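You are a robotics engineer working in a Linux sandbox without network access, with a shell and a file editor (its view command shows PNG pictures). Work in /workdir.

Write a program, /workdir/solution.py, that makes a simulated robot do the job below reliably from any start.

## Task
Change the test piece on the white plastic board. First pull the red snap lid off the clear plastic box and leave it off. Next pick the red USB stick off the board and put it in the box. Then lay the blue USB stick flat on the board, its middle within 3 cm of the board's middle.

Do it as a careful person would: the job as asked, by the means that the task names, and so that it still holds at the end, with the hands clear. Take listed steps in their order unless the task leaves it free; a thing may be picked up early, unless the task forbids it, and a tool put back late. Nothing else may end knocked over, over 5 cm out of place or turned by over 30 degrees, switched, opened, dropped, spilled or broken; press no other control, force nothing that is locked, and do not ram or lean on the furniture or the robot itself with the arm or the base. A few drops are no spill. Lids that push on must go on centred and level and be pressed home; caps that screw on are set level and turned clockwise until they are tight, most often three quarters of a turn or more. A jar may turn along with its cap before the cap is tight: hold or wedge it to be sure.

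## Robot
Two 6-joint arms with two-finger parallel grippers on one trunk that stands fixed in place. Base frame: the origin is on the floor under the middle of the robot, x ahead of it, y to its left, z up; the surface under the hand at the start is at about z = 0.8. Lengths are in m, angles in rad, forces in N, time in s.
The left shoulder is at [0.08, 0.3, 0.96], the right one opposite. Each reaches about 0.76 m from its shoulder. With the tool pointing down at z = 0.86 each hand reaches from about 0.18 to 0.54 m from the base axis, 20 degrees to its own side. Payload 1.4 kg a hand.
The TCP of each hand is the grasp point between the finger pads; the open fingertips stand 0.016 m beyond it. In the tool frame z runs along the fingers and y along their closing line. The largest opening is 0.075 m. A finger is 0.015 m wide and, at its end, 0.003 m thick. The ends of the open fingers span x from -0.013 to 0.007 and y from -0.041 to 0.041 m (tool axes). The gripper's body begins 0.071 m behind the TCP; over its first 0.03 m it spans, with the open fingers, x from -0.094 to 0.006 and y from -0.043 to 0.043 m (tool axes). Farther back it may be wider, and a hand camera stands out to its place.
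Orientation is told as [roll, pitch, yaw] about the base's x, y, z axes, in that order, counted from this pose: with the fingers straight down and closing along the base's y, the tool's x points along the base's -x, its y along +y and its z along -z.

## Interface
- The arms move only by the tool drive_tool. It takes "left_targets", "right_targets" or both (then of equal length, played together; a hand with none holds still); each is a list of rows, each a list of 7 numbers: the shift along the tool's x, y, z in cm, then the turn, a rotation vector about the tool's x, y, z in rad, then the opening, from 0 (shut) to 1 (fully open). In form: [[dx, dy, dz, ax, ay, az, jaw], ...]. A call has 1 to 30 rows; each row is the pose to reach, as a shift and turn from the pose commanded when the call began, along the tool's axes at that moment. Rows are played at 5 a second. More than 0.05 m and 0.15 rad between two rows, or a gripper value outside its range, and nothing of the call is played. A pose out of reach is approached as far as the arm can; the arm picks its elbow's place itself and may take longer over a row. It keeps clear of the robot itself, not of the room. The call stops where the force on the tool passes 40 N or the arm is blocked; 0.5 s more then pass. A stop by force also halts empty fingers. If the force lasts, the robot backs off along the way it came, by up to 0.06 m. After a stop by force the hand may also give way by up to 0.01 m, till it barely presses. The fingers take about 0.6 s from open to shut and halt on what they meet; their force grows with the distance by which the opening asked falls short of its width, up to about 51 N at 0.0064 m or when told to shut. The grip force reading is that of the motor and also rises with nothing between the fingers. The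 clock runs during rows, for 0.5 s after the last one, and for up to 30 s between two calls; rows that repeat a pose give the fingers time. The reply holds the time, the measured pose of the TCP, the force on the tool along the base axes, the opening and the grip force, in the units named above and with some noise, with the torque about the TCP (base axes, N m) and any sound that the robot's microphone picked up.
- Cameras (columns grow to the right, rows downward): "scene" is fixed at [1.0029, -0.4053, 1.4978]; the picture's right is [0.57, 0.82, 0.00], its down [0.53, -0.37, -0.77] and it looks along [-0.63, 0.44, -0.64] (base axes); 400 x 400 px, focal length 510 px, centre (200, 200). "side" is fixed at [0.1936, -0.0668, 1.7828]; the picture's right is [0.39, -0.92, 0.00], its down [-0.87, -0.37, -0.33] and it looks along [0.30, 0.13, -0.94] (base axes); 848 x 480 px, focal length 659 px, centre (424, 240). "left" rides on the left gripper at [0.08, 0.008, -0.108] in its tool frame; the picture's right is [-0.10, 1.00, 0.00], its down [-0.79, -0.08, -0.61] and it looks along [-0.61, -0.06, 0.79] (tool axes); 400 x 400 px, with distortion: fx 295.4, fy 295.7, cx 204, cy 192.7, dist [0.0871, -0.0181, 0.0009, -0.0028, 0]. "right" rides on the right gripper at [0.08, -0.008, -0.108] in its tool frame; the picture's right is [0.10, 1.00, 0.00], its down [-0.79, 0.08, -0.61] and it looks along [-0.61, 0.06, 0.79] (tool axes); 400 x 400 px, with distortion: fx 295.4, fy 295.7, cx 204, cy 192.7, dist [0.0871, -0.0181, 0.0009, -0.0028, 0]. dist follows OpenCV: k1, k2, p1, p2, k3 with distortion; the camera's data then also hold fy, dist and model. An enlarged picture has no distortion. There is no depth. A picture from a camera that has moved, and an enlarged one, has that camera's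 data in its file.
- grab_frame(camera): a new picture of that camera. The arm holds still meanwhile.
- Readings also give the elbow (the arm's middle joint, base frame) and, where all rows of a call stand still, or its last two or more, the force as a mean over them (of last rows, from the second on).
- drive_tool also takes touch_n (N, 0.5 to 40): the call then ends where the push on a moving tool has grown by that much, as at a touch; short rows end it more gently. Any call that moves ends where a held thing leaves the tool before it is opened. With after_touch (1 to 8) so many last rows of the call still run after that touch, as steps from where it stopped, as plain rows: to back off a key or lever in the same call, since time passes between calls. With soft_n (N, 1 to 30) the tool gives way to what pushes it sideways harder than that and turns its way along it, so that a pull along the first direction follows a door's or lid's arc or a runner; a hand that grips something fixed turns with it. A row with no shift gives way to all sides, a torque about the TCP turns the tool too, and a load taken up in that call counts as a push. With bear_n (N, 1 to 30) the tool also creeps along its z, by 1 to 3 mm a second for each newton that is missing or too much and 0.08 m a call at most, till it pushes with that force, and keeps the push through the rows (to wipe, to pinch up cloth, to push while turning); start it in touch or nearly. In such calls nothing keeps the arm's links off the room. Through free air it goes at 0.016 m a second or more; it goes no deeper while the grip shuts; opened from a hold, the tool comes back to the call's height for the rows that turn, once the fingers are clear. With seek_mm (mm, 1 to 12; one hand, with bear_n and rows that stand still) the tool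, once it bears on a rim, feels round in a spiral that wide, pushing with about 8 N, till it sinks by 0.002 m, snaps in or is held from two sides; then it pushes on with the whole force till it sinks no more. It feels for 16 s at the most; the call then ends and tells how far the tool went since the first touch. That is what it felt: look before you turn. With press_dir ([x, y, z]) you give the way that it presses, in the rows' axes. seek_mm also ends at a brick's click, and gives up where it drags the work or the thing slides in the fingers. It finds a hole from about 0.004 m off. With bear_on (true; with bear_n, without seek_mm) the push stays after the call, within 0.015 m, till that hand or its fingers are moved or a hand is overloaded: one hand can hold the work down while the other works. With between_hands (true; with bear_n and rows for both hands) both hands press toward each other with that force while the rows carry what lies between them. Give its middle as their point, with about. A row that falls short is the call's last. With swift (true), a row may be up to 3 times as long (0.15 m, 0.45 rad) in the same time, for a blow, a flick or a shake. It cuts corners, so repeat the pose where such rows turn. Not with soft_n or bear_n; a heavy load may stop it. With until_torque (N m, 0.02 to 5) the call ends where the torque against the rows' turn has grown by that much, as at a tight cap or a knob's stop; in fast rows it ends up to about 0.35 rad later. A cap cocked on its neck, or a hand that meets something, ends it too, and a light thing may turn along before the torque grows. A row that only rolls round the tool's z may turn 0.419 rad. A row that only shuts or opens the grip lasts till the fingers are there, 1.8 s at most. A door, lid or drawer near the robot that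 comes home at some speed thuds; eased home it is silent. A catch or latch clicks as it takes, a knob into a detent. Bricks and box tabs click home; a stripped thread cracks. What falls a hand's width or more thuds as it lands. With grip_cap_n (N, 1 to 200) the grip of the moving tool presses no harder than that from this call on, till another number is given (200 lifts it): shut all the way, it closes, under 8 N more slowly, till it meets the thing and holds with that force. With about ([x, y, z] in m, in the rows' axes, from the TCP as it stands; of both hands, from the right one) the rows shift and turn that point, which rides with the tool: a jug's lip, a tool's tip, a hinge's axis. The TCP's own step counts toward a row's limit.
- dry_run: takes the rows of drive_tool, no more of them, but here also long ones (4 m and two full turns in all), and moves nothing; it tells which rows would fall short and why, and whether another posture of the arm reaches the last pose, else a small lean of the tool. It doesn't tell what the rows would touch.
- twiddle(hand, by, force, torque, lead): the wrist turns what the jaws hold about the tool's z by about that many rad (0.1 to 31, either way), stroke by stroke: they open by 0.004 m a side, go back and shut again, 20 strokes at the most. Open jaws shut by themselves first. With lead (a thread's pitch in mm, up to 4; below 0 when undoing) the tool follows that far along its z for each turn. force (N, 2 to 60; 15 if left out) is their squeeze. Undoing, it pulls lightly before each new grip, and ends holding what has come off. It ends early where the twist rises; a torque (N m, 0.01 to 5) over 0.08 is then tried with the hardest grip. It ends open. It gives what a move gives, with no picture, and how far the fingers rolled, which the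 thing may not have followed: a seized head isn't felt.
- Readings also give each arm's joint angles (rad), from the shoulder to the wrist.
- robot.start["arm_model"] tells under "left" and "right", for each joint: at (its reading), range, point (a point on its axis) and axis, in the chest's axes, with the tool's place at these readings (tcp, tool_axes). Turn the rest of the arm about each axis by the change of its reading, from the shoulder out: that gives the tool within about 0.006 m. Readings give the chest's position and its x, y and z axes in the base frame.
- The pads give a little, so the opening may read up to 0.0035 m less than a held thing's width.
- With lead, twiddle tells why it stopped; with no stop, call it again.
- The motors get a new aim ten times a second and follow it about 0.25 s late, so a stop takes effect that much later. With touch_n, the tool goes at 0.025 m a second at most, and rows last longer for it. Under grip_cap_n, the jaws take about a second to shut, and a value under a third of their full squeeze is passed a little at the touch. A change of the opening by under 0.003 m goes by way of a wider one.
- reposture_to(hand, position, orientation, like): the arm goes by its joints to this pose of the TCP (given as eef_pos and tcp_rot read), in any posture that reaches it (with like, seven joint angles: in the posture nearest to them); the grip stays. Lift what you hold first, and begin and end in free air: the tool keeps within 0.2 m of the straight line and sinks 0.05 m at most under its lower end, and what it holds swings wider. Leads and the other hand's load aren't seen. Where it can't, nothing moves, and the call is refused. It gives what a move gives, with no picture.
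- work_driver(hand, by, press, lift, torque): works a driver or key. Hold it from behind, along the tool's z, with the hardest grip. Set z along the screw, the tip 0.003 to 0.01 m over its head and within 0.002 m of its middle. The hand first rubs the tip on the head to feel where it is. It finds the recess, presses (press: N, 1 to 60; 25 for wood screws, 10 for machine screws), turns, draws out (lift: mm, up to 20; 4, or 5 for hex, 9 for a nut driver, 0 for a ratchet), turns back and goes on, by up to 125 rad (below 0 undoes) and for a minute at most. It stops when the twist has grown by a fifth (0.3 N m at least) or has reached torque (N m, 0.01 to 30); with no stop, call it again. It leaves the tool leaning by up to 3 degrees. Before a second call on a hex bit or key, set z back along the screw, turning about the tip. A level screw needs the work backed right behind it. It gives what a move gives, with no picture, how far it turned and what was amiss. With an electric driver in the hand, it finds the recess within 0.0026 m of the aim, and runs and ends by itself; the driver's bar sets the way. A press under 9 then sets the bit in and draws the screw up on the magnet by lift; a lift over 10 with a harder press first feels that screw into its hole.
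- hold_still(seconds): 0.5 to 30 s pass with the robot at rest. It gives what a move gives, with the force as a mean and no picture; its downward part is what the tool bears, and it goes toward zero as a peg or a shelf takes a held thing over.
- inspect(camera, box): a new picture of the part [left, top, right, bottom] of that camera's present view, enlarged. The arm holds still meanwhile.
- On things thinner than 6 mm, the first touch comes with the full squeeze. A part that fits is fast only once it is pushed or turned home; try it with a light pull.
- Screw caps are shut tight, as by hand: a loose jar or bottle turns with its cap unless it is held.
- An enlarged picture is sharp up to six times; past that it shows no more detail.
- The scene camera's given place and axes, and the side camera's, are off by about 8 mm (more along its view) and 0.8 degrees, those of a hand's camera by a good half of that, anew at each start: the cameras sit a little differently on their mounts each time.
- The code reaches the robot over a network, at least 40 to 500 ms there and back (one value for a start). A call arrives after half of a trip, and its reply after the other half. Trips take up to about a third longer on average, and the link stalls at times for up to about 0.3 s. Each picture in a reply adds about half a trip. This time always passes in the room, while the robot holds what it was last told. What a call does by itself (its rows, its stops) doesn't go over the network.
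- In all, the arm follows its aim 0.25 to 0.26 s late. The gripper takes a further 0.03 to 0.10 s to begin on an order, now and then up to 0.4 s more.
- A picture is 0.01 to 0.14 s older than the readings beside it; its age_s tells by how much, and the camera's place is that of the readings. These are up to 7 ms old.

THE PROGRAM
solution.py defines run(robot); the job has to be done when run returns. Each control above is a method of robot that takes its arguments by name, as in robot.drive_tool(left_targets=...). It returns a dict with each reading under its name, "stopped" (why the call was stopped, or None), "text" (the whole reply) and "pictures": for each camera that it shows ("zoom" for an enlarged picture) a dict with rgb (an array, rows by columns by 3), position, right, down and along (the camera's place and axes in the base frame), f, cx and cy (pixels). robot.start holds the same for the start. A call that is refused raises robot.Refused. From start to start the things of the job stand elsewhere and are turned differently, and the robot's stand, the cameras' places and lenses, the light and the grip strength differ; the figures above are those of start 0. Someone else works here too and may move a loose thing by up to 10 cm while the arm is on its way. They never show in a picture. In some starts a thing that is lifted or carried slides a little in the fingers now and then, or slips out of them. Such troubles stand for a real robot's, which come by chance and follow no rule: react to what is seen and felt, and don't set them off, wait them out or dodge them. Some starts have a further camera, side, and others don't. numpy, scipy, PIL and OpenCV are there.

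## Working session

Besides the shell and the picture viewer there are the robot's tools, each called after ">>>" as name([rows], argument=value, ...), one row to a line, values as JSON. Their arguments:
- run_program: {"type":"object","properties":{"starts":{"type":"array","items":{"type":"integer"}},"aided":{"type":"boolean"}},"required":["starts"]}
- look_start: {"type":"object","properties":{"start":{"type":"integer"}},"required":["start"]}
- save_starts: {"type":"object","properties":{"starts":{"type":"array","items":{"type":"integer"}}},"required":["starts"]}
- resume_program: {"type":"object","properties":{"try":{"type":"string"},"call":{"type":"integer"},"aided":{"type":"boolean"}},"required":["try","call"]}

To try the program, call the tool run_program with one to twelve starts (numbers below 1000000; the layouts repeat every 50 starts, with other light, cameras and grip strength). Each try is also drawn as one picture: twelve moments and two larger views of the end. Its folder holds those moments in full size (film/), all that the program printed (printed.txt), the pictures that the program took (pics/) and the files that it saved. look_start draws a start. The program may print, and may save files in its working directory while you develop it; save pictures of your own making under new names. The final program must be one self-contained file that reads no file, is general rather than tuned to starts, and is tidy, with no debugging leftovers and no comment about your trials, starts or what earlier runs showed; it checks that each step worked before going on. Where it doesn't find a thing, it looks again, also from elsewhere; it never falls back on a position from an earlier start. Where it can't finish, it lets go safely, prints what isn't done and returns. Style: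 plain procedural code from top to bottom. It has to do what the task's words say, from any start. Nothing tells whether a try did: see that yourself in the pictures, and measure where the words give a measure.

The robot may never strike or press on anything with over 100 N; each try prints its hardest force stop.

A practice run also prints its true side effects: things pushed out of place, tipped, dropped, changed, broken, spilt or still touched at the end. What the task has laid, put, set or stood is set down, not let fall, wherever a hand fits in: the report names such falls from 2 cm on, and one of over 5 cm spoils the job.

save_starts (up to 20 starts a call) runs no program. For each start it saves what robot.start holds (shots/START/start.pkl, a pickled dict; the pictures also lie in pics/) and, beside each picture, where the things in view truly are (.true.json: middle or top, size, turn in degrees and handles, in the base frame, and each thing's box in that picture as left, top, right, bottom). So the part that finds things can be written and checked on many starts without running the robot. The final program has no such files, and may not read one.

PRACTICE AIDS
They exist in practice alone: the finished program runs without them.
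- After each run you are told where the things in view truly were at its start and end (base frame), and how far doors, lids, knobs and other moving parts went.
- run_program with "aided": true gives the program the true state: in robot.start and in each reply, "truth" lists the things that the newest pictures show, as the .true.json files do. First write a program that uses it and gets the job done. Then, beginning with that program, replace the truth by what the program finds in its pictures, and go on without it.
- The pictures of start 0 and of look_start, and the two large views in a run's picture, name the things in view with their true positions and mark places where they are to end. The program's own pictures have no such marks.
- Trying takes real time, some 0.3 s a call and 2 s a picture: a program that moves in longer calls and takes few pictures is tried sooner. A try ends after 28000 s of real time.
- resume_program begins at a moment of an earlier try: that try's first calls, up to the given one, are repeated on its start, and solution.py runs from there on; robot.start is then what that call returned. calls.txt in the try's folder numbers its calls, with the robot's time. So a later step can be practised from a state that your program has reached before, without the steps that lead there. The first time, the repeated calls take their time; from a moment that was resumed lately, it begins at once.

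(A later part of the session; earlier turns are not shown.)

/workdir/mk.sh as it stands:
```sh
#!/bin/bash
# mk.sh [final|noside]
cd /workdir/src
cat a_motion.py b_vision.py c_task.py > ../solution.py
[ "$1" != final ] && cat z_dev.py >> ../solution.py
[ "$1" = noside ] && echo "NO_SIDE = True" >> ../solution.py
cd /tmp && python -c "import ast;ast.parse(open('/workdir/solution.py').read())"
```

>>> run_program(starts=[221,222,223,224,225,226,227,228,229,230,231,232])

```text
start 221: the program ran to its end; ended at 526 s after 391 calls; force stops 0; side effects: none; picture: runs/041_start221/film.png
truly, at the start (base frame, m): sample box middle [0.539, -0.17, 0.83], turned -90.0 degrees; usb stick middle [0.498, 0.151, 0.817], turned -73.0 degrees; usb stick middle [0.36, -0.127, 0.804], turned -90.0 degrees; white plastic board middle [0.449, 0.209, 0.806], turned -73.0 degrees; lid middle [0.539, -0.17, 0.859], turned -90.0 degrees; camera target plate middle [0.356, 0.039, 0.813], turned -74.0 degrees; dowel pin middle [0.714, -0.211, 0.829], turned -90.0 degrees; usb stick middle [0.729, -0.35, 0.804], turned -94.0 degrees; dowel pin middle [0.714, -0.159, 0.829], turned -90.0 degrees; red test lead middle [0.745, 0.244, 0.803]; pin stand middle [0.74, -0.185, 0.809], turned -90.0 degrees; usb stick middle [0.734, -0.455, 0.804], turned -87.0 degrees; dowel pin middle [0.766, -0.211, 0.829], turned -90.0 degrees; dowel pin middle [0.766, -0.159, 0.829], turned -90.0 degrees; usb stick middle [0.784, -0.355, 0.804], turned -85.0 degrees; usb stick middle [0.789, -0.45, 0.804], turned -96.0 degrees
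truly, at the end (base frame, m): sample box middle [0.518, -0.172, 0.83], turned -90.0 degrees; usb stick middle [0.527, -0.174, 0.808], turned 86.0 degrees; usb stick middle [0.449, 0.206, 0.817], turned -89.0 degrees; white plastic board middle [0.449, 0.209, 0.806], turned -73.0 degrees; lid middle [0.408, -0.429, 0.813], turned -111.0 degrees
Done.

start 222: the program ran to its end; ended at 510 s after 333 calls; force stops 0; side effects: none; picture: runs/041_start222/film.png
truly, at the start (base frame, m): sample box middle [0.424, -0.17, 0.83], turned -90.0 degrees; usb stick middle [0.478, 0.198, 0.817], turned 18.0 degrees; usb stick middle [0.324, -0.238, 0.804], turned -90.0 degrees; white plastic board middle [0.421, 0.148, 0.806], turned 18.0 degrees; lid middle [0.424, -0.17, 0.859], turned -90.0 degrees; usb stick middle [0.614, -0.35, 0.804], turned -94.0 degrees; usb stick middle [0.669, -0.355, 0.804], turned -85.0 degrees; camera target plate middle [0.592, 0.058, 0.813], turned 17.0 degrees; usb stick middle [0.674, -0.45, 0.804], turned -96.0 degrees; dowel pin middle [0.714, -0.211, 0.829], turned -90.0 degrees; usb stick middle [0.724, -0.35, 0.804], turned -102.0 degrees; dowel pin middle [0.714, -0.159, 0.829], turned -90.0 degrees; red test lead middle [0.745, 0.244, 0.803]; pin stand middle [0.74, -0.185, 0.809], turned -90.0 degrees; dowel pin middle [0.766, -0.211, 0.829], turned -90.0 degrees; dowel pin middle [0.766, -0.159, 0.829], turned -90.0 degrees
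truly, at the end (base frame, m): sample box middle [0.434, -0.176, 0.83], turned -92.0 degrees; usb stick middle [0.432, -0.185, 0.808], turned 91.0 degrees; usb stick middle [0.426, 0.139, 0.817], turned -124.0 degrees; white plastic board middle [0.421, 0.148, 0.806], turned 18.0 degrees; lid middle [0.405, -0.434, 0.813], turned -113.0 degrees; usb stick middle [0.619, -0.455, 0.804], turned -87.0 degrees; usb stick middle [0.614, -0.35, 0.804], turned -94.0 degrees
Done.

start 223: the program ran to its end; ended at 584 s after 389 calls; force stops 0; side effects: none; picture: runs/041_start223/film.png
truly, at the start (base frame, m): sample box middle [0.45, -0.115, 0.83], turned -90.0 degrees; usb stick middle [0.372, 0.175, 0.817], turned -163.0 degrees; usb stick middle [0.242, -0.181, 0.804], turned -90.0 degrees; white plastic board middle [0.43, 0.224, 0.806], turned -163.0 degrees; camera target plate middle [0.26, 0.317, 0.813], turned -164.0 degrees; lid middle [0.45, -0.115, 0.859], turned -90.0 degrees; usb stick middle [0.64, -0.295, 0.804], turned -94.0 degrees; usb stick middle [0.645, -0.4, 0.804], turned -87.0 degrees; dowel pin middle [0.664, -0.211, 0.829], turned -90.0 degrees; dowel pin middle [0.664, -0.159, 0.829], turned -90.0 degrees; usb stick middle [0.695, -0.3, 0.804], turned -85.0 degrees; red test lead middle [0.695, 0.244, 0.803]; pin stand middle [0.69, -0.185, 0.809], turned -90.0 degrees; usb stick middle [0.7, -0.395, 0.804], turned -96.0 degrees; dowel pin middle [0.716, -0.211, 0.829], turned -90.0 degrees; dowel pin middle [0.716, -0.159, 0.829], turned -90.0 degrees
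truly, at the end (base frame, m): sample box middle [0.456, -0.115, 0.83], turned -89.0 degrees; usb stick middle [0.459, -0.114, 0.808], turned -90.0 degrees; usb stick middle [0.43, 0.225, 0.817], turned -91.0 degrees; white plastic board middle [0.43, 0.224, 0.806], turned -163.0 degrees; lid middle [0.414, -0.367, 0.813], turned -106.0 degrees; camera target plate middle [0.26, 0.317, 0.813], turned -164.0 degrees; bench scale tare button middle [0.639, -0.705, 0.819], slid to -0.0 (shut 0.0, open 0.002); usb stick middle [0.645, -0.4, 0.804], turned -87.0 degrees
truly, parts that move: bench scale tare button slides from 0 (shut) to 2 (open) mm: -0 at the start, -0 to -0 on the way, -0 at the end
Done.

start 224: the program ran to its end; ended at 554 s after 361 calls; force stops 0; side effects: none; picture: runs/041_start224/film.png
truly, at the start (base frame, m): sample box middle [0.445, -0.12, 0.83], turned -90.0 degrees; usb stick middle [0.545, 0.274, 0.817], turned -6.0 degrees; usb stick middle [0.357, -0.191, 0.804], turned -90.0 degrees; white plastic board middle [0.472, 0.251, 0.806], turned -6.0 degrees; lid middle [0.445, -0.12, 0.859], turned -90.0 degrees; usb stick middle [0.635, -0.3, 0.804], turned -94.0 degrees; usb stick middle [0.64, -0.405, 0.804], turned -87.0 degrees; camera target plate middle [0.594, 0.101, 0.813], turned -6.0 degrees; usb stick middle [0.69, -0.305, 0.804], turned -85.0 degrees; usb stick middle [0.695, -0.4, 0.804], turned -96.0 degrees; dowel pin middle [0.714, -0.161, 0.829], turned -90.0 degrees; red test lead middle [0.745, 0.294, 0.803]; usb stick middle [0.745, -0.3, 0.804], turned -102.0 degrees; dowel pin middle [0.714, -0.109, 0.829], turned -90.0 degrees; pin stand middle [0.74, -0.135, 0.809],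 turned -90.0 degrees; dowel pin middle [0.766, -0.161, 0.829], turned -90.0 degrees
truly, at the end (base frame, m): sample box middle [0.458, -0.119, 0.83], turned -93.0 degrees; usb stick middle [0.457, -0.099, 0.808], turned -91.0 degrees; usb stick middle [0.469, 0.245, 0.817], turned 93.0 degrees; white plastic board middle [0.472, 0.251, 0.806], turned -6.0 degrees; lid middle [0.407, -0.411, 0.813], turned -111.0 degrees; usb stick middle [0.64, -0.405, 0.804], turned -87.0 degrees
Done.

start 225: the program ran to its end; ended at 516 s after 382 calls; force stops 0; side effects: none; picture: runs/041_start225/film.png
truly, at the start (base frame, m): sample box middle [0.541, -0.12, 0.83], turned -90.0 degrees; usb stick middle [0.375, 0.182, 0.817], turned 170.0 degrees; usb stick middle [0.341, -0.201, 0.804], turned -90.0 degrees; white plastic board middle [0.449, 0.199, 0.806], turned 170.0 degrees; camera target plate middle [0.34, 0.359, 0.813], turned 169.0 degrees; lid middle [0.541, -0.12, 0.859], turned -90.0 degrees; usb stick middle [0.731, -0.3, 0.804], turned -94.0 degrees; dowel pin middle [0.714, -0.161, 0.829], turned -90.0 degrees; red test lead middle [0.745, 0.294, 0.803]; usb stick middle [0.736, -0.405, 0.804], turned -87.0 degrees; dowel pin middle [0.714, -0.109, 0.829], turned -90.0 degrees; pin stand middle [0.74, -0.135, 0.809], turned -90.0 degrees; usb stick middle [0.786, -0.305, 0.804], turned -85.0 degrees; dowel pin middle [0.766, -0.161, 0.829], turned -90.0 degrees; usb stick middle [0.791, -0.4, 0.804], turned -96.0 degrees; dowel pin middle [0.766, -0.109, 0.829], turned -90.0 degrees
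truly, at the end (base frame, m): sample box middle [0.525, -0.122, 0.83], turned -91.0 degrees; usb stick middle [0.533, -0.132, 0.808], turned -92.0 degrees; usb stick middle [0.457, 0.189, 0.817], turned 88.0 degrees; white plastic board middle [0.449, 0.199, 0.806], turned 170.0 degrees; camera target plate middle [0.34, 0.359, 0.813], turned 169.0 degrees; lid middle [0.414, -0.39, 0.813], turned -103.0 degrees
Done.

start 226: the program ran to its end; ended at 775 s after 446 calls; force stops 0; side effects: none; picture: runs/041_start226/film.png
truly, at the start (base frame, m): sample box middle [0.55, -0.282, 0.83], turned -90.0 degrees; usb stick middle [0.398, 0.099, 0.817], turned 148.0 degrees; usb stick middle [0.383, -0.243, 0.804], turned -90.0 degrees; white plastic board middle [0.473, 0.088, 0.806], turned 148.0 degrees; camera target plate middle [0.43, 0.277, 0.813], turned 147.0 degrees; red test lead middle [0.795, 0.194, 0.803]; lid middle [0.55, -0.282, 0.859], turned -90.0 degrees
truly, at the end (base frame, m): sample box middle [0.539, -0.286, 0.83], turned -89.0 degrees; usb stick middle [0.55, -0.278, 0.808], turned -88.0 degrees; usb stick middle [0.473, 0.088, 0.817], turned 85.0 degrees; white plastic board middle [0.473, 0.088, 0.806], turned 148.0 degrees; lid middle [0.44, -0.496, 0.813], turned -108.0 degrees; camera target plate middle [0.43, 0.276, 0.813], turned 147.0 degrees
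Done.

start 227: the program ran to its end; ended at 651 s after 421 calls; force stops 0; side effects: none; picture: runs/041_start227/film.png
truly, at the start (base frame, m): sample box middle [0.509, -0.17, 0.83], turned -90.0 degrees; usb stick middle [0.48, 0.225, 0.817], turned 66.0 degrees; usb stick middle [0.33, -0.237, 0.804], turned -90.0 degrees; white plastic board middle [0.479, 0.149, 0.806], turned 66.0 degrees; lid middle [0.509, -0.17, 0.859], turned -90.0 degrees; camera target plate middle [0.66, 0.217, 0.813], turned 65.0 degrees; usb stick middle [0.699, -0.35, 0.804], turned -94.0 degrees; usb stick middle [0.754, -0.355, 0.804], turned -85.0 degrees; dowel pin middle [0.764, -0.211, 0.829], turned -90.0 degrees; dowel pin middle [0.764, -0.159, 0.829], turned -90.0 degrees; red test lead middle [0.795, 0.244, 0.803]; pin stand middle [0.79, -0.185, 0.809], turned -90.0 degrees
truly, at the end (base frame, m): sample box middle [0.504, -0.175, 0.83], turned -92.0 degrees; usb stick middle [0.502, -0.179, 0.808], turned 89.0 degrees; usb stick middle [0.469, 0.147, 0.817], turned 88.0 degrees; white plastic board middle [0.479, 0.149, 0.806], turned 66.0 degrees; lid middle [0.435, -0.43, 0.813], turned -107.0 degrees
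Done.

start 228: the program ran to its end; ended at 535 s after 391 calls; force stops 0; side effects: none; picture: runs/041_start228/film.png
truly, at the start (base frame, m): sample box middle [0.471, -0.12, 0.83], turned -90.0 degrees; usb stick middle [0.443, 0.201, 0.817], turned -83.0 degrees; usb stick middle [0.375, -0.122, 0.804], turned -90.0 degrees; white plastic board middle [0.405, 0.267, 0.806], turned -83.0 degrees; lid middle [0.471, -0.12, 0.859], turned -90.0 degrees; camera target plate middle [0.285, 0.115, 0.813], turned -84.0 degrees; usb stick middle [0.661, -0.3, 0.804], turned -94.0 degrees; usb stick middle [0.666, -0.405, 0.804], turned -87.0 degrees; usb stick middle [0.716, -0.305, 0.804], turned -85.0 degrees; usb stick middle [0.721, -0.4, 0.804], turned -96.0 degrees; dowel pin middle [0.714, -0.161, 0.829], turned -90.0 degrees; red test lead middle [0.745, 0.294, 0.803]; dowel pin middle [0.714, -0.109, 0.829], turned -90.0 degrees; usb stick middle [0.771, -0.3, 0.804], turned -102.0 degrees; pin stand middle [0.74, -0.135, 0.809], turned -90.0 degrees; dowel pin middle [0.766, -0.161, 0.829], turned -90.0 degrees
truly, at the end (base frame, m): sample box middle [0.491, -0.127, 0.83], turned -92.0 degrees; usb stick middle [0.49, -0.126, 0.808], turned 88.0 degrees; usb stick middle [0.404, 0.256, 0.817], turned 90.0 degrees; white plastic board middle [0.405, 0.267, 0.806], turned -83.0 degrees; lid middle [0.409, -0.389, 0.813], turned -111.0 degrees
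Done.

start 229: the program ran to its end; ended at 541 s after 339 calls; force stops 0; side effects: none; picture: runs/041_start229/film.png
truly, at the start (base frame, m): sample box middle [0.503, -0.12, 0.83], turned -90.0 degrees; usb stick middle [0.401, 0.207, 0.817], turned 176.0 degrees; usb stick middle [0.388, -0.066, 0.804], turned -90.0 degrees; white plastic board middle [0.473, 0.232, 0.806], turned 176.0 degrees; camera target plate middle [0.348, 0.38, 0.813], turned 175.0 degrees; lid middle [0.503, -0.12, 0.859], turned -90.0 degrees; usb stick middle [0.693, -0.3, 0.804], turned -94.0 degrees; usb stick middle [0.698, -0.405, 0.804], turned -87.0 degrees; usb stick middle [0.748, -0.305, 0.804], turned -85.0 degrees; dowel pin middle [0.764, -0.161, 0.829], turned -90.0 degrees; red test lead middle [0.795, 0.294, 0.803]; dowel pin middle [0.764, -0.109, 0.829], turned -90.0 degrees; pin stand middle [0.79, -0.135, 0.809], turned -90.0 degrees
truly, at the end (base frame, m): sample box middle [0.501, -0.123, 0.83], turned -90.0 degrees; usb stick middle [0.502, -0.115, 0.808], turned -91.0 degrees; usb stick middle [0.475, 0.241, 0.817], turned -96.0 degrees; white plastic board middle [0.473, 0.232, 0.806], turned 176.0 degrees; camera target plate middle [0.349, 0.38, 0.813], turned 175.0 degrees; lid middle [0.437, -0.391, 0.813], turned -108.0 degrees
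Done.

start 230: the program ran to its end; ended at 530 s after 336 calls; force stops 0; side effects: none; picture: runs/041_start230/film.png
truly, at the start (base frame, m): sample box middle [0.558, -0.17, 0.83], turned -90.0 degrees; usb stick middle [0.358, 0.13, 0.817], turned 177.0 degrees; usb stick middle [0.277, -0.082, 0.804], turned -90.0 degrees; white plastic board middle [0.429, 0.157, 0.806], turned 177.0 degrees; camera target plate middle [0.3, 0.301, 0.813], turned 176.0 degrees; lid middle [0.558, -0.17, 0.859], turned -90.0 degrees; dowel pin middle [0.714, -0.211, 0.829], turned -90.0 degrees; dowel pin middle [0.714, -0.159, 0.829], turned -90.0 degrees; red test lead middle [0.745, 0.244, 0.803]; usb stick middle [0.748, -0.35, 0.804], turned -94.0 degrees; pin stand middle [0.74, -0.185, 0.809], turned -90.0 degrees; dowel pin middle [0.766, -0.211, 0.829], turned -90.0 degrees; usb stick middle [0.753, -0.455, 0.804], turned -87.0 degrees; dowel pin middle [0.766, -0.159, 0.829], turned -90.0 degrees; usb stick middle [0.803, -0.355, 0.804], turned -85.0 degrees; usb stick middle [0.808, -0.45, 0.804], turned -96.0 degrees
truly, at the end (base frame, m): sample box middle [0.536, -0.176, 0.83], turned -91.0 degrees; usb stick middle [0.545, -0.186, 0.808], turned -93.0 degrees; usb stick middle [0.428, 0.154, 0.817], turned -90.0 degrees; white plastic board middle [0.429, 0.157, 0.806], turned 177.0 degrees; lid middle [0.434, -0.401, 0.813], turned -107.0 degrees; camera target plate middle [0.301, 0.301, 0.813], turned 176.0 degrees
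Done.

start 231: the program ran to its end; ended at 675 s after 461 calls; force stops 0; side effects: none; picture: runs/041_start231/film.png
truly, at the start (base frame, m): sample box middle [0.47, -0.17, 0.83], turned -90.0 degrees; usb stick middle [0.397, 0.233, 0.817], turned 89.0 degrees; usb stick middle [0.383, -0.18, 0.804], turned -90.0 degrees; white plastic board middle [0.426, 0.163, 0.806], turned 89.0 degrees; lid middle [0.47, -0.17, 0.859], turned -90.0 degrees; camera target plate middle [0.566, 0.297, 0.813], turned 88.0 degrees; usb stick middle [0.66, -0.35, 0.804], turned -94.0 degrees; usb stick middle [0.665, -0.455, 0.804], turned -87.0 degrees; usb stick middle [0.715, -0.355, 0.804], turned -85.0 degrees; usb stick middle [0.72, -0.45, 0.804], turned -96.0 degrees; dowel pin middle [0.764, -0.211, 0.829], turned -90.0 degrees; usb stick middle [0.77, -0.35, 0.804], turned -102.0 degrees; dowel pin middle [0.764, -0.159, 0.829], turned -90.0 degrees; red test lead middle [0.795, 0.244, 0.803]; pin stand middle [0.79, -0.185, 0.809], turned -90.0 degrees
truly, at the end (base frame, m): sample box middle [0.488, -0.172, 0.83], turned -89.0 degrees; usb stick middle [0.489, -0.161, 0.808], turned -89.0 degrees; usb stick middle [0.424, 0.163, 0.817], turned 91.0 degrees; white plastic board middle [0.426, 0.163, 0.806], turned 89.0 degrees; lid middle [0.452, -0.429, 0.813], turned -107.0 degrees; camera target plate middle [0.566, 0.296, 0.813], turned 88.0 degrees; usb stick middle [0.665, -0.455, 0.804], turned -87.0 degrees
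Done.

start 232: the program ran to its end; ended at 565 s after 380 calls; force stops 0; side effects: none; picture: runs/041_start232/film.png
truly, at the start (base frame, m): sample box middle [0.5, -0.083, 0.83], turned -90.0 degrees; usb stick middle [0.393, 0.299, 0.817], turned 116.0 degrees; usb stick middle [0.423, -0.11, 0.804], turned -90.0 degrees; white plastic board middle [0.451, 0.249, 0.806], turned 116.0 degrees; camera target plate middle [0.516, 0.431, 0.813], turned 115.0 degrees; lid middle [0.5, -0.083, 0.859], turned -90.0 degrees; usb stick middle [0.69, -0.263, 0.804], turned -94.0 degrees; usb stick middle [0.695, -0.368, 0.804], turned -87.0 degrees; red test lead middle [0.745, 0.294, 0.803]; usb stick middle [0.75, -0.363, 0.804], turned -96.0 degrees; dowel pin middle [0.714, -0.109, 0.829], turned -90.0 degrees; pin stand middle [0.74, -0.135, 0.809], turned -90.0 degrees; crimp pin middle [0.754, 0.094, 0.803], turned -59.0 degrees
truly, at the end (base frame, m): sample box middle [0.527, -0.083, 0.83], turned -98.0 degrees; usb stick middle [0.551, -0.073, 0.808], turned -100.0 degrees; usb stick middle [0.456, 0.246, 0.817], turned 91.0 degrees; white plastic board middle [0.451, 0.249, 0.806], turned 116.0 degrees; lid middle [0.414, -0.35, 0.813], turned -108.0 degrees; camera target plate middle [0.516, 0.431, 0.813], turned 115.0 degrees
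Done.
```

```bash
cd /workdir; sed -n 275,277p runs/039_start435/calls.txt; ls runs/041_start226; for s in 221 222 223 224 225 226 227 228 229 230 231 232; do echo -n "$s: "; ls runs/041_start$s/pics | grep png | sed 's/.*_//; s/.png//; s/side/d/; s/scene/s/; s/left/L/; s/right/R/' | tr -d '\n'; echo; done
```

```text
275 378.5 s drive_tool
276 381.1 s drive_tool
277 382.5 s drive_tool
calls.txt
film
film.png
pics
printed.txt
solution.py
221: LRsddsRdsRRRLLLLLLLdsdsdsLLLdsRRRRRdsdsLLLdsLLLdsds
222: LRsdRdsRdsRRRLLLLLLLdsdsdsLLLdsRRRRRdsdsRRRdsds
223: LRsddsRdsRRRLLLLLLLLdsdsdsLLLdsRRRRRdsdsLLLdsLLLdsds
224: LRsddsRdsRRRLLLLLdsdsdsLLLdsLLLLLdsdsRRRdsLLLdsds
225: LRsddsRdsRRRLLLLLLLdsdsdsLLLdsRRRRRdsdsRRRdsLLLdsds
226: LRsdRdsRdsRRRLLLLLLLLdsdsdsLLLdsRRRRRdsdsRRRdsLLLdsLLLdsds
227: LRsddsRdsRRRLLLLLLLLLdsdsdsLLLLLLdsRRRRRdsdsRRRdsLLLdsds
228: LRsddsRdsRRRLLLLLLLLdsdsdsLLLdsRRRRRdsdsLLLdsLLLdsds
229: LRsddsRdsRRRLLLLLLLLdsdsdsLLLdsRRRRRRRRdsdsLLLdsds
230: LRsddsRdsRRRLLLLLLLLLLLLLLdsdsdsRRRRRRRRRdsdsLLLdsLLLdsds
231: LRsddsRdsRRRLLLLLLLLdsdsdsLLLLLLdsRRRRRdsdsRRRdsLLLdsLLLdsds
232: LRsddsRdsRRRLLLLLdsdsdsLLLdsRRRRRdsdsRRRdsLLLdsds
```

View /workdir/runs/041_start226/film.png

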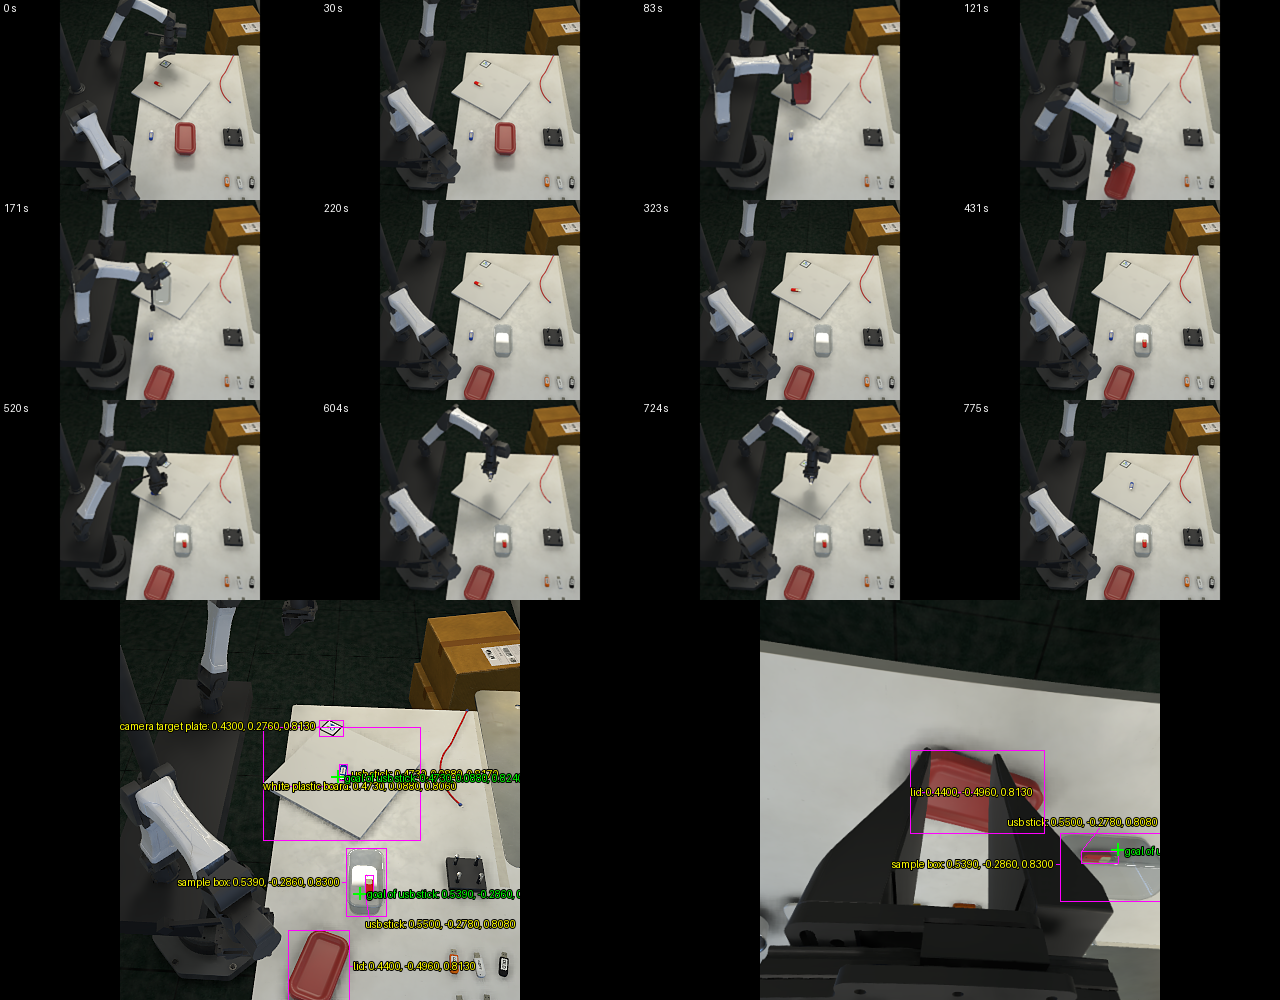

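```bash
cd /workdir && ./mk.sh
```

```text
(no output)
```

>>> run_program(starts=[233,234,235,236,237,238,239,240,241,242,243,244])

```text
start 233: the program ran to its end; ended at 669 s after 388 calls; force stops 0; side effects: none; picture: runs/042_start233/film.png
truly, at the start (base frame, m): sample box middle [0.5, -0.222, 0.83], turned -90.0 degrees; usb stick middle [0.503, 0.177, 0.817], turned 24.0 degrees; usb stick middle [0.411, -0.272, 0.804], turned -90.0 degrees; white plastic board middle [0.451, 0.121, 0.806], turned 24.0 degrees; lid middle [0.5, -0.222, 0.859], turned -90.0 degrees; usb stick middle [0.69, -0.402, 0.804], turned -94.0 degrees; dowel pin middle [0.714, -0.211, 0.829], turned -90.0 degrees; dowel pin middle [0.714, -0.159, 0.829], turned -90.0 degrees; camera target plate middle [0.63, 0.049, 0.813], turned 23.0 degrees; red test lead middle [0.745, 0.244, 0.803]; pin stand middle [0.74, -0.185, 0.809], turned -90.0 degrees; usb stick middle [0.695, -0.507, 0.804], turned -87.0 degrees; usb stick middle [0.745, -0.407, 0.804], turned -85.0 degrees; dowel pin middle [0.766, -0.211, 0.829], turned -90.0 degrees; dowel pin middle [0.766, -0.159, 0.829], turned -90.0 degrees; usb stick middle [0.75, -0.502, 0.804], turned -96.0 degrees
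truly, at the end (base frame, m): sample box middle [0.511, -0.22, 0.83], turned -91.0 degrees; usb stick middle [0.512, -0.224, 0.808], turned 89.0 degrees; usb stick middle [0.446, 0.117, 0.817], turned 94.0 degrees; white plastic board middle [0.451, 0.121, 0.806], turned 24.0 degrees; lid middle [0.385, -0.487, 0.813], turned -112.0 degrees
104.8 ['open_box', 'pull_lid'] None heard: pop
Done.
time 652.9 calls 388 pics 49 {'left': array([ 4., -1., -2.]), 'right': array([ 3., -0., -1.])}

start 234: the program ran to its end; ended at 566 s after 388 calls; force stops 0; side effects: none; picture: runs/042_start234/film.png
truly, at the start (base frame, m): sample box middle [0.456, -0.17, 0.83], turned -90.0 degrees; usb stick middle [0.49, 0.207, 0.817], turned -7.0 degrees; usb stick middle [0.309, -0.249, 0.804], turned -90.0 degrees; white plastic board middle [0.417, 0.185, 0.806], turned -7.0 degrees; lid middle [0.456, -0.17, 0.859], turned -90.0 degrees; camera target plate middle [0.535, 0.032, 0.813], turned -8.0 degrees; dowel pin middle [0.714, -0.211, 0.829], turned -90.0 degrees; dowel pin middle [0.714, -0.159, 0.829], turned -90.0 degrees; red test lead middle [0.745, 0.244, 0.803]; pin stand middle [0.74, -0.185, 0.809], turned -90.0 degrees; dowel pin middle [0.766, -0.211, 0.829], turned -90.0 degrees; dowel pin middle [0.766, -0.159, 0.829], turned -90.0 degrees; crimp pin middle [0.754, 0.044, 0.803], turned -59.0 degrees
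truly, at the end (base frame, m): sample box middle [0.46, -0.174, 0.83], turned -92.0 degrees; usb stick middle [0.456, -0.178, 0.808], turned 86.0 degrees; usb stick middle [0.414, 0.187, 0.817], turned 93.0 degrees; white plastic board middle [0.417, 0.185, 0.806], turned -7.0 degrees; lid middle [0.408, -0.45, 0.813], turned -111.0 degrees
83.6 ['open_box', 'pull_lid'] None heard: pop
Done.
time 552.7 calls 388 pics 49 {'left': array([-9.,  1., -4.]), 'right': array([-2., -1.,  0.])}

start 235: the program ran to its end; ended at 554 s after 400 calls; force stops 0; side effects: none; picture: runs/042_start235/film.png
truly, at the start (base frame, m): sample box middle [0.55, -0.078, 0.83], turned -90.0 degrees; usb stick middle [0.452, 0.248, 0.817], turned -167.0 degrees; usb stick middle [0.466, -0.049, 0.804], turned -90.0 degrees; white plastic board middle [0.513, 0.293, 0.806], turned -167.0 degrees; camera target plate middle [0.35, 0.397, 0.813], turned -168.0 degrees; lid middle [0.55, -0.078, 0.859], turned -90.0 degrees; usb stick middle [0.74, -0.258, 0.804], turned -94.0 degrees; usb stick middle [0.745, -0.363, 0.804], turned -87.0 degrees; dowel pin middle [0.764, -0.161, 0.829], turned -90.0 degrees; red test lead middle [0.795, 0.294, 0.803]; usb stick middle [0.795, -0.263, 0.804], turned -85.0 degrees; usb stick middle [0.8, -0.358, 0.804], turned -96.0 degrees; dowel pin middle [0.764, -0.109, 0.829], turned -90.0 degrees; pin stand middle [0.79, -0.135, 0.809], turned -90.0 degrees
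truly, at the end (base frame, m): sample box middle [0.568, -0.086, 0.83], turned -91.0 degrees; usb stick middle [0.577, -0.098, 0.808], turned -84.0 degrees; usb stick middle [0.513, 0.294, 0.817], turned -58.0 degrees; white plastic board middle [0.513, 0.293, 0.806], turned -167.0 degrees; camera target plate middle [0.35, 0.397, 0.813], turned -168.0 degrees; lid middle [0.43, -0.348, 0.813], turned -112.0 degrees
80.6 ['open_box', 'pull_lid'] None heard: pop
Done.
time 540.7 calls 400 pics 50 {'left': array([ 2.,  5., -2.]), 'right': array([-6., -2.,  5.])}

start 236: the program ran to its end; ended at 493 s after 350 calls; force stops 0; side effects: none; picture: runs/042_start236/film.png
truly, at the start (base frame, m): sample box middle [0.5, -0.281, 0.83], turned -90.0 degrees; usb stick middle [0.414, 0.104, 0.817], turned 115.0 degrees; usb stick middle [0.281, -0.244, 0.804], turned -90.0 degrees; white plastic board middle [0.471, 0.053, 0.806], turned 115.0 degrees; lid middle [0.5, -0.281, 0.859], turned -90.0 degrees; camera target plate middle [0.539, 0.234, 0.813], turned 114.0 degrees; dowel pin middle [0.714, -0.261, 0.829], turned -90.0 degrees; dowel pin middle [0.714, -0.209, 0.829], turned -90.0 degrees; usb stick middle [0.69, -0.461, 0.804], turned -94.0 degrees; pin stand middle [0.74, -0.235, 0.809], turned -90.0 degrees; red test lead middle [0.745, 0.194, 0.803]; dowel pin middle [0.766, -0.261, 0.829], turned -90.0 degrees; dowel pin middle [0.766, -0.209, 0.829], turned -90.0 degrees; usb stick middle [0.745, -0.466, 0.804], turned -85.0 degrees; usb stick middle [0.695, -0.566, 0.804], turned -87.0 degrees; usb stick middle [0.8, -0.461, 0.804], turned -102.0 degrees
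truly, at the end (base frame, m): sample box middle [0.499, -0.288, 0.83], turned -91.0 degrees; usb stick middle [0.497, -0.279, 0.808], turned -92.0 degrees; usb stick middle [0.47, 0.048, 0.817], turned 179.0 degrees; white plastic board middle [0.471, 0.053, 0.806], turned 115.0 degrees; lid middle [0.41, -0.547, 0.813], turned -110.0 degrees
truly, parts that move: bench scale tare button slides from 0 (shut) to 2 (open) mm: -0 at the start, -0 to -0 on the way, -0 at the end
106.5 ['open_box', 'pull_lid'] None heard: pop
Done.
time 478.1 calls 350 pics 52 {'left': array([-3.,  1.,  0.]), 'right': array([-11.,   0.,  12.])}

start 237: the program ran to its end; ended at 720 s after 458 calls; force stops 0; side effects: none; picture: runs/042_start237/film.png
truly, at the start (base frame, m): sample box middle [0.45, -0.199, 0.83], turned -90.0 degrees; usb stick middle [0.484, 0.154, 0.817], turned -49.0 degrees; usb stick middle [0.324, -0.217, 0.804], turned -90.0 degrees; white plastic board middle [0.415, 0.187, 0.806], turned -49.0 degrees; lid middle [0.45, -0.199, 0.859], turned -90.0 degrees; camera target plate middle [0.401, -0.006, 0.813], turned -50.0 degrees; red test lead middle [0.695, 0.244, 0.803]; usb stick middle [0.64, -0.379, 0.804], turned -94.0 degrees; dowel pin middle [0.664, -0.211, 0.829], turned -90.0 degrees; dowel pin middle [0.664, -0.159, 0.829], turned -90.0 degrees; usb stick middle [0.645, -0.484, 0.804], turned -87.0 degrees; crimp pin middle [0.704, 0.044, 0.803], turned -59.0 degrees; usb stick middle [0.695, -0.384, 0.804], turned -85.0 degrees; pin stand middle [0.69, -0.185, 0.809], turned -90.0 degrees; dowel pin middle [0.716, -0.211, 0.829], turned -90.0 degrees; dowel pin middle [0.716, -0.159, 0.829], turned -90.0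 degrees
truly, at the end (base frame, m): sample box middle [0.459, -0.195, 0.83], turned -91.0 degrees; usb stick middle [0.455, -0.202, 0.808], turned 92.0 degrees; usb stick middle [0.412, 0.191, 0.817], turned 89.0 degrees; white plastic board middle [0.415, 0.187, 0.806], turned -49.0 degrees; lid middle [0.409, -0.465, 0.813], turned -108.0 degrees; usb stick middle [0.645, -0.484, 0.804], turned -87.0 degrees; bench scale tare button middle [0.639, -0.705, 0.819], slid to -0.0 (shut 0.0, open 0.002); usb stick middle [0.64, -0.379, 0.804], turned -94.0 degrees
truly, parts that move: bench scale tare button slides from 0 (shut) to 2 (open) mm: -0 at the start, -0 to -0 on the way, -0 at the end
88.1 ['open_box', 'pull_lid'] None heard: pop
Done.
time 706.0 calls 458 pics 55 {'left': array([ 4., -2.,  5.]), 'right': array([ 7., -3., -3.])}

start 238: the program ran to its end; ended at 553 s after 408 calls; force stops 0; side effects: none; picture: runs/042_start238/film.png
truly, at the start (base frame, m): sample box middle [0.545, -0.17, 0.83], turned -90.0 degrees; usb stick middle [0.339, 0.202, 0.817], turned 147.0 degrees; usb stick middle [0.283, -0.087, 0.804], turned -90.0 degrees; white plastic board middle [0.414, 0.189, 0.806], turned 147.0 degrees; camera target plate middle [0.377, 0.379, 0.813], turned 146.0 degrees; lid middle [0.545, -0.17, 0.859], turned -90.0 degrees; dowel pin middle [0.714, -0.211, 0.829], turned -90.0 degrees; usb stick middle [0.735, -0.35, 0.804], turned -94.0 degrees; dowel pin middle [0.714, -0.159, 0.829], turned -90.0 degrees; red test lead middle [0.745, 0.244, 0.803]; pin stand middle [0.74, -0.185, 0.809], turned -90.0 degrees; dowel pin middle [0.766, -0.211, 0.829], turned -90.0 degrees; usb stick middle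 [0.74, -0.455, 0.804], turned -87.0 degrees; dowel pin middle [0.766, -0.159, 0.829], turned -90.0 degrees; usb stick middle [0.79, -0.355, 0.804], turned -85.0 degrees; usb stick middle [0.795, -0.45, 0.804], turned -96.0 degrees
truly, at the end (base frame, m): sample box middle [0.518, -0.176, 0.83], turned -92.0 degrees; usb stick middle [0.517, -0.167, 0.808], turned -93.0 degrees; usb stick middle [0.414, 0.189, 0.817], turned -89.0 degrees; white plastic board middle [0.414, 0.189, 0.806], turned 147.0 degrees; lid middle [0.408, -0.452, 0.813], turned -111.0 degrees; camera target plate middle [0.377, 0.379, 0.813], turned 146.0 degrees
77.9 ['open_box', 'pull_lid'] None heard: pop
Done.
time 539.9 calls 408 pics 50 {'left': array([ 2.,  3., -1.]), 'right': array([-5., -3.,  4.])}

start 239: the program ran to its end; ended at 594 s after 394 calls; force stops 0; side effects: none; picture: runs/042_start239/film.png
truly, at the start (base frame, m): sample box middle [0.55, -0.092, 0.83], turned -90.0 degrees; usb stick middle [0.516, 0.204, 0.817], turned -86.0 degrees; usb stick middle [0.465, -0.116, 0.804], turned -90.0 degrees; white plastic board middle [0.481, 0.272, 0.806], turned -86.0 degrees; camera target plate middle [0.354, 0.127, 0.813], turned -87.0 degrees; lid middle [0.55, -0.092, 0.859], turned -90.0 degrees; usb stick middle [0.74, -0.272, 0.804], turned -94.0 degrees; dowel pin middle [0.764, -0.161, 0.829], turned -90.0 degrees; red test lead middle [0.795, 0.294, 0.803]; usb stick middle [0.795, -0.277, 0.804], turned -85.0 degrees; dowel pin middle [0.764, -0.109, 0.829], turned -90.0 degrees; pin stand middle [0.79, -0.135, 0.809], turned -90.0 degrees; dowel pin middle [0.816, -0.161, 0.829], turned -90.0 degrees
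truly, at the end (base frame, m): sample box middle [0.558, -0.095, 0.83], turned -88.0 degrees; usb stick middle [0.57, -0.119, 0.808], turned 89.0 degrees; usb stick middle [0.476, 0.278, 0.817], turned 92.0 degrees; white plastic board middle [0.481, 0.272, 0.806], turned -86.0 degrees; lid middle [0.452, -0.354, 0.813], turned -109.0 degrees
79.5 ['open_box', 'pull_lid'] None heard: pop
Done.
time 578.0 calls 394 pics 45 {'left': array([-1., -2.,  9.]), 'right': array([0., 2., 4.])}

start 240: the program ran to its end; ended at 427 s after 334 calls; force stops 0; side effects: none; picture: runs/042_start240/film.png
truly, at the start (base frame, m): sample box middle [0.45, -0.184, 0.83], turned -90.0 degrees; usb stick middle [0.307, 0.157, 0.817], turned 166.0 degrees; usb stick middle [0.336, -0.103, 0.804], turned -90.0 degrees; white plastic board middle [0.382, 0.17, 0.806], turned 166.0 degrees; lid middle [0.45, -0.184, 0.859], turned -90.0 degrees; camera target plate middle [0.282, 0.336, 0.813], turned 166.0 degrees; usb stick middle [0.64, -0.364, 0.804], turned -94.0 degrees; dowel pin middle [0.664, -0.261, 0.829], turned -90.0 degrees; dowel pin middle [0.664, -0.209, 0.829], turned -90.0 degrees; pin stand middle [0.69, -0.235, 0.809], turned -90.0 degrees; usb stick middle [0.645, -0.469, 0.804], turned -87.0 degrees; usb stick middle [0.695, -0.369, 0.804], turned -85.0 degrees; dowel pin middle [0.716, -0.261, 0.829], turned -90.0 degrees; red test lead middle [0.695, 0.194, 0.803]; dowel pin middle [0.716, -0.209, 0.829], turned -90.0 degrees; usb stick middle [0.7, -0.464, 0.804], turned -96.0 degrees
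truly, at the end (base frame, m): sample box middle [0.446, -0.197, 0.83], turned -93.0 degrees; usb stick middle [0.443, -0.192, 0.808], turned -92.0 degrees; usb stick middle [0.379, 0.171, 0.817], turned -90.0 degrees; white plastic board middle [0.382, 0.17, 0.806], turned 167.0 degrees; lid middle [0.408, -0.452, 0.813], turned -110.0 degrees; camera target plate middle [0.283, 0.336, 0.813], turned 166.0 degrees; usb stick middle [0.645, -0.469, 0.804], turned -87.0 degrees
75.4 ['open_box', 'pull_lid'] None heard: pop
Done.
time 414.2 calls 334 pics 43 {'left': array([-0., -3.,  4.]), 'right': array([-5.,  2.,  3.])}

start 241: the program ran to its end; ended at 532 s after 286 calls; force stops 0; side effects: none; picture: runs/042_start241/film.png
truly, at the start (base frame, m): sample box middle [0.5, -0.224, 0.83], turned -90.0 degrees; usb stick middle [0.473, 0.024, 0.817], turned -103.0 degrees; usb stick middle [0.313, -0.17, 0.804], turned -90.0 degrees; white plastic board middle [0.459, 0.099, 0.806], turned -103.0 degrees; lid middle [0.5, -0.224, 0.859], turned -90.0 degrees; usb stick middle [0.69, -0.404, 0.804], turned -94.0 degrees; camera target plate middle [0.294, -0.002, 0.813], turned -104.0 degrees; dowel pin middle [0.714, -0.211, 0.829], turned -90.0 degrees; dowel pin middle [0.714, -0.159, 0.829], turned -90.0 degrees; red test lead middle [0.745, 0.244, 0.803]; pin stand middle [0.74, -0.185, 0.809], turned -90.0 degrees; usb stick middle [0.695, -0.509, 0.804], turned -87.0 degrees; usb stick middle [0.745, -0.409, 0.804], turned -85.0 degrees; dowel pin middle [0.766, -0.211, 0.829], turned -90.0 degrees; dowel pin middle [0.766, -0.159, 0.829], turned -90.0 degrees; usb stick middle [0.75, -0.504, 0.804], turned -96.0 degrees
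truly, at the end (base frame, m): sample box middle [0.496, -0.227, 0.83], turned -93.0 degrees; usb stick middle [0.493, -0.217, 0.808], turned -92.0 degrees; usb stick middle [0.459, 0.108, 0.817], turned -89.0 degrees; white plastic board middle [0.459, 0.099, 0.806], turned -103.0 degrees; lid middle [0.411, -0.491, 0.813], turned -109.0 degrees
truly, parts that move: bench scale tare button slides from 0 (shut) to 2 (open) mm: -0 at the start, -0 to -0 on the way, -0 at the end
138.5 ['open_box', 'pull_lid'] None heard: pop
Done.
time 515.3 calls 286 pics 43 {'left': array([-8.,  2., 13.]), 'right': array([ 1.,  1., -1.])}

start 242: the program ran to its end; ended at 555 s after 392 calls; force stops 0; side effects: none; picture: runs/042_start242/film.png
truly, at the start (base frame, m): sample box middle [0.542, -0.17, 0.83], turned -90.0 degrees; usb stick middle [0.519, 0.035, 0.817], turned -90.0 degrees; usb stick middle [0.338, -0.234, 0.804], turned -90.0 degrees; white plastic board middle [0.489, 0.105, 0.806], turned -90.0 degrees; lid middle [0.542, -0.17, 0.859], turned -90.0 degrees; camera target plate middle [0.352, -0.031, 0.813], turned -91.0 degrees; dowel pin middle [0.714, -0.211, 0.829], turned -90.0 degrees; usb stick middle [0.732, -0.35, 0.804], turned -94.0 degrees; dowel pin middle [0.714, -0.159, 0.829], turned -90.0 degrees; red test lead middle [0.745, 0.244, 0.803]; pin stand middle [0.74, -0.185, 0.809], turned -90.0 degrees; dowel pin middle [0.766, -0.211, 0.829], turned -90.0 degrees; usb stick middle [0.737, -0.455, 0.804], turned -87.0 degrees; dowel pin middle [0.766, -0.159, 0.829], turned -90.0 degrees; usb stick middle [0.787, -0.355, 0.804], turned -85.0 degrees; usb stick middle [0.792, -0.45, 0.804], turned -96.0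 degrees
truly, at the end (base frame, m): sample box middle [0.526, -0.172, 0.83], turned -91.0 degrees; usb stick middle [0.534, -0.176, 0.808], turned 89.0 degrees; usb stick middle [0.491, 0.113, 0.817], turned 90.0 degrees; white plastic board middle [0.489, 0.105, 0.806], turned -90.0 degrees; lid middle [0.409, -0.43, 0.813], turned -112.0 degrees
79.1 ['open_box', 'pull_lid'] None heard: pop
Done.
time 539.6 calls 392 pics 47 {'left': array([-1., -3.,  2.]), 'right': array([ 1., -2., -6.])}

start 243: the program ran to its end; ended at 446 s after 293 calls; force stops 0; side effects: none; picture: runs/042_start243/film.png
truly, at the start (base frame, m): sample box middle [0.543, -0.12, 0.83], turned -90.0 degrees; usb stick middle [0.335, 0.144, 0.817], turned -166.0 degrees; usb stick middle [0.313, -0.156, 0.804], turned -90.0 degrees; white plastic board middle [0.396, 0.19, 0.806], turned -166.0 degrees; camera target plate middle [0.232, 0.292, 0.813], turned -167.0 degrees; lid middle [0.543, -0.12, 0.859], turned -90.0 degrees; usb stick middle [0.733, -0.3, 0.804], turned -94.0 degrees; dowel pin middle [0.714, -0.161, 0.829], turned -90.0 degrees; red test lead middle [0.745, 0.294, 0.803]; usb stick middle [0.738, -0.405, 0.804], turned -87.0 degrees; dowel pin middle [0.714, -0.109, 0.829], turned -90.0 degrees; pin stand middle [0.74, -0.135, 0.809], turned -90.0 degrees; dowel pin middle [0.766, -0.161, 0.829], turned -90.0 degrees; usb stick middle [0.788, -0.305, 0.804], turned -85.0 degrees; usb stick middle [0.793, -0.4, 0.804], turned -96.0 degrees; crimp pin middle [0.754, 0.094, 0.803], turned -59.0 degrees
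truly, at the end (base frame, m): sample box middle [0.519, -0.123, 0.83], turned -90.0 degrees; usb stick middle [0.519, -0.116, 0.808], turned -89.0 degrees; usb stick middle [0.39, 0.192, 0.817], turned -91.0 degrees; white plastic board middle [0.396, 0.19, 0.806], turned -166.0 degrees; lid middle [0.416, -0.403, 0.813], turned -104.0 degrees; camera target plate middle [0.232, 0.292, 0.813], turned -167.0 degrees
105.3 ['open_box', 'pull_lid'] None heard: pop
Done.
time 429.0 calls 293 pics 43 {'left': array([ 5., -0., -2.]), 'right': array([-3., -5., -0.])}

start 244: the program ran to its end; ended at 574 s after 434 calls; force stops 0; side effects: none; picture: runs/042_start244/film.png
truly, at the start (base frame, m): sample box middle [0.434, -0.12, 0.83], turned -90.0 degrees; usb stick middle [0.481, 0.215, 0.817], turned -65.0 degrees; usb stick middle [0.319, -0.185, 0.804], turned -90.0 degrees; white plastic board middle [0.424, 0.265, 0.806], turned -65.0 degrees; lid middle [0.434, -0.12, 0.859], turned -90.0 degrees; camera target plate middle [0.357, 0.083, 0.813], turned -66.0 degrees; usb stick middle [0.624, -0.3, 0.804], turned -94.0 degrees; usb stick middle [0.629, -0.405, 0.804], turned -87.0 degrees; usb stick middle [0.679, -0.305, 0.804], turned -85.0 degrees; usb stick middle [0.734, -0.3, 0.804], turned -102.0 degrees; dowel pin middle [0.714, -0.161, 0.829], turned -90.0 degrees; red test lead middle [0.745, 0.294, 0.803]; dowel pin middle [0.714, -0.109, 0.829], turned -90.0 degrees; pin stand middle [0.74, -0.135, 0.809], turned -90.0 degrees; dowel pin middle [0.766, -0.161, 0.829], turned -90.0 degrees; crimp pin middle [0.754, 0.094, 0.803], turned -59.0 degrees
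truly, at the end (base frame, m): sample box middle [0.437, -0.118, 0.83], turned -89.0 degrees; usb stick middle [0.438, -0.124, 0.808], turned 91.0 degrees; usb stick middle [0.42, 0.258, 0.817], turned 91.0 degrees; white plastic board middle [0.425, 0.265, 0.806], turned -65.0 degrees; lid middle [0.411, -0.392, 0.813], turned -108.0 degrees
78.2 ['open_box', 'pull_lid'] None heard: pop
216.5 ['travel', 'follow'] stopped in row 11 (left hand):
216.5 LOST left 0.0182 ['relay', 'travel', 'follow'] <0.376 0.049 0.909 h-5 t14>
Done.
time 558.8 calls 434 pics 54 {'left': array([ 0.,  5., -1.]), 'right': array([3., 6., 3.])}
```

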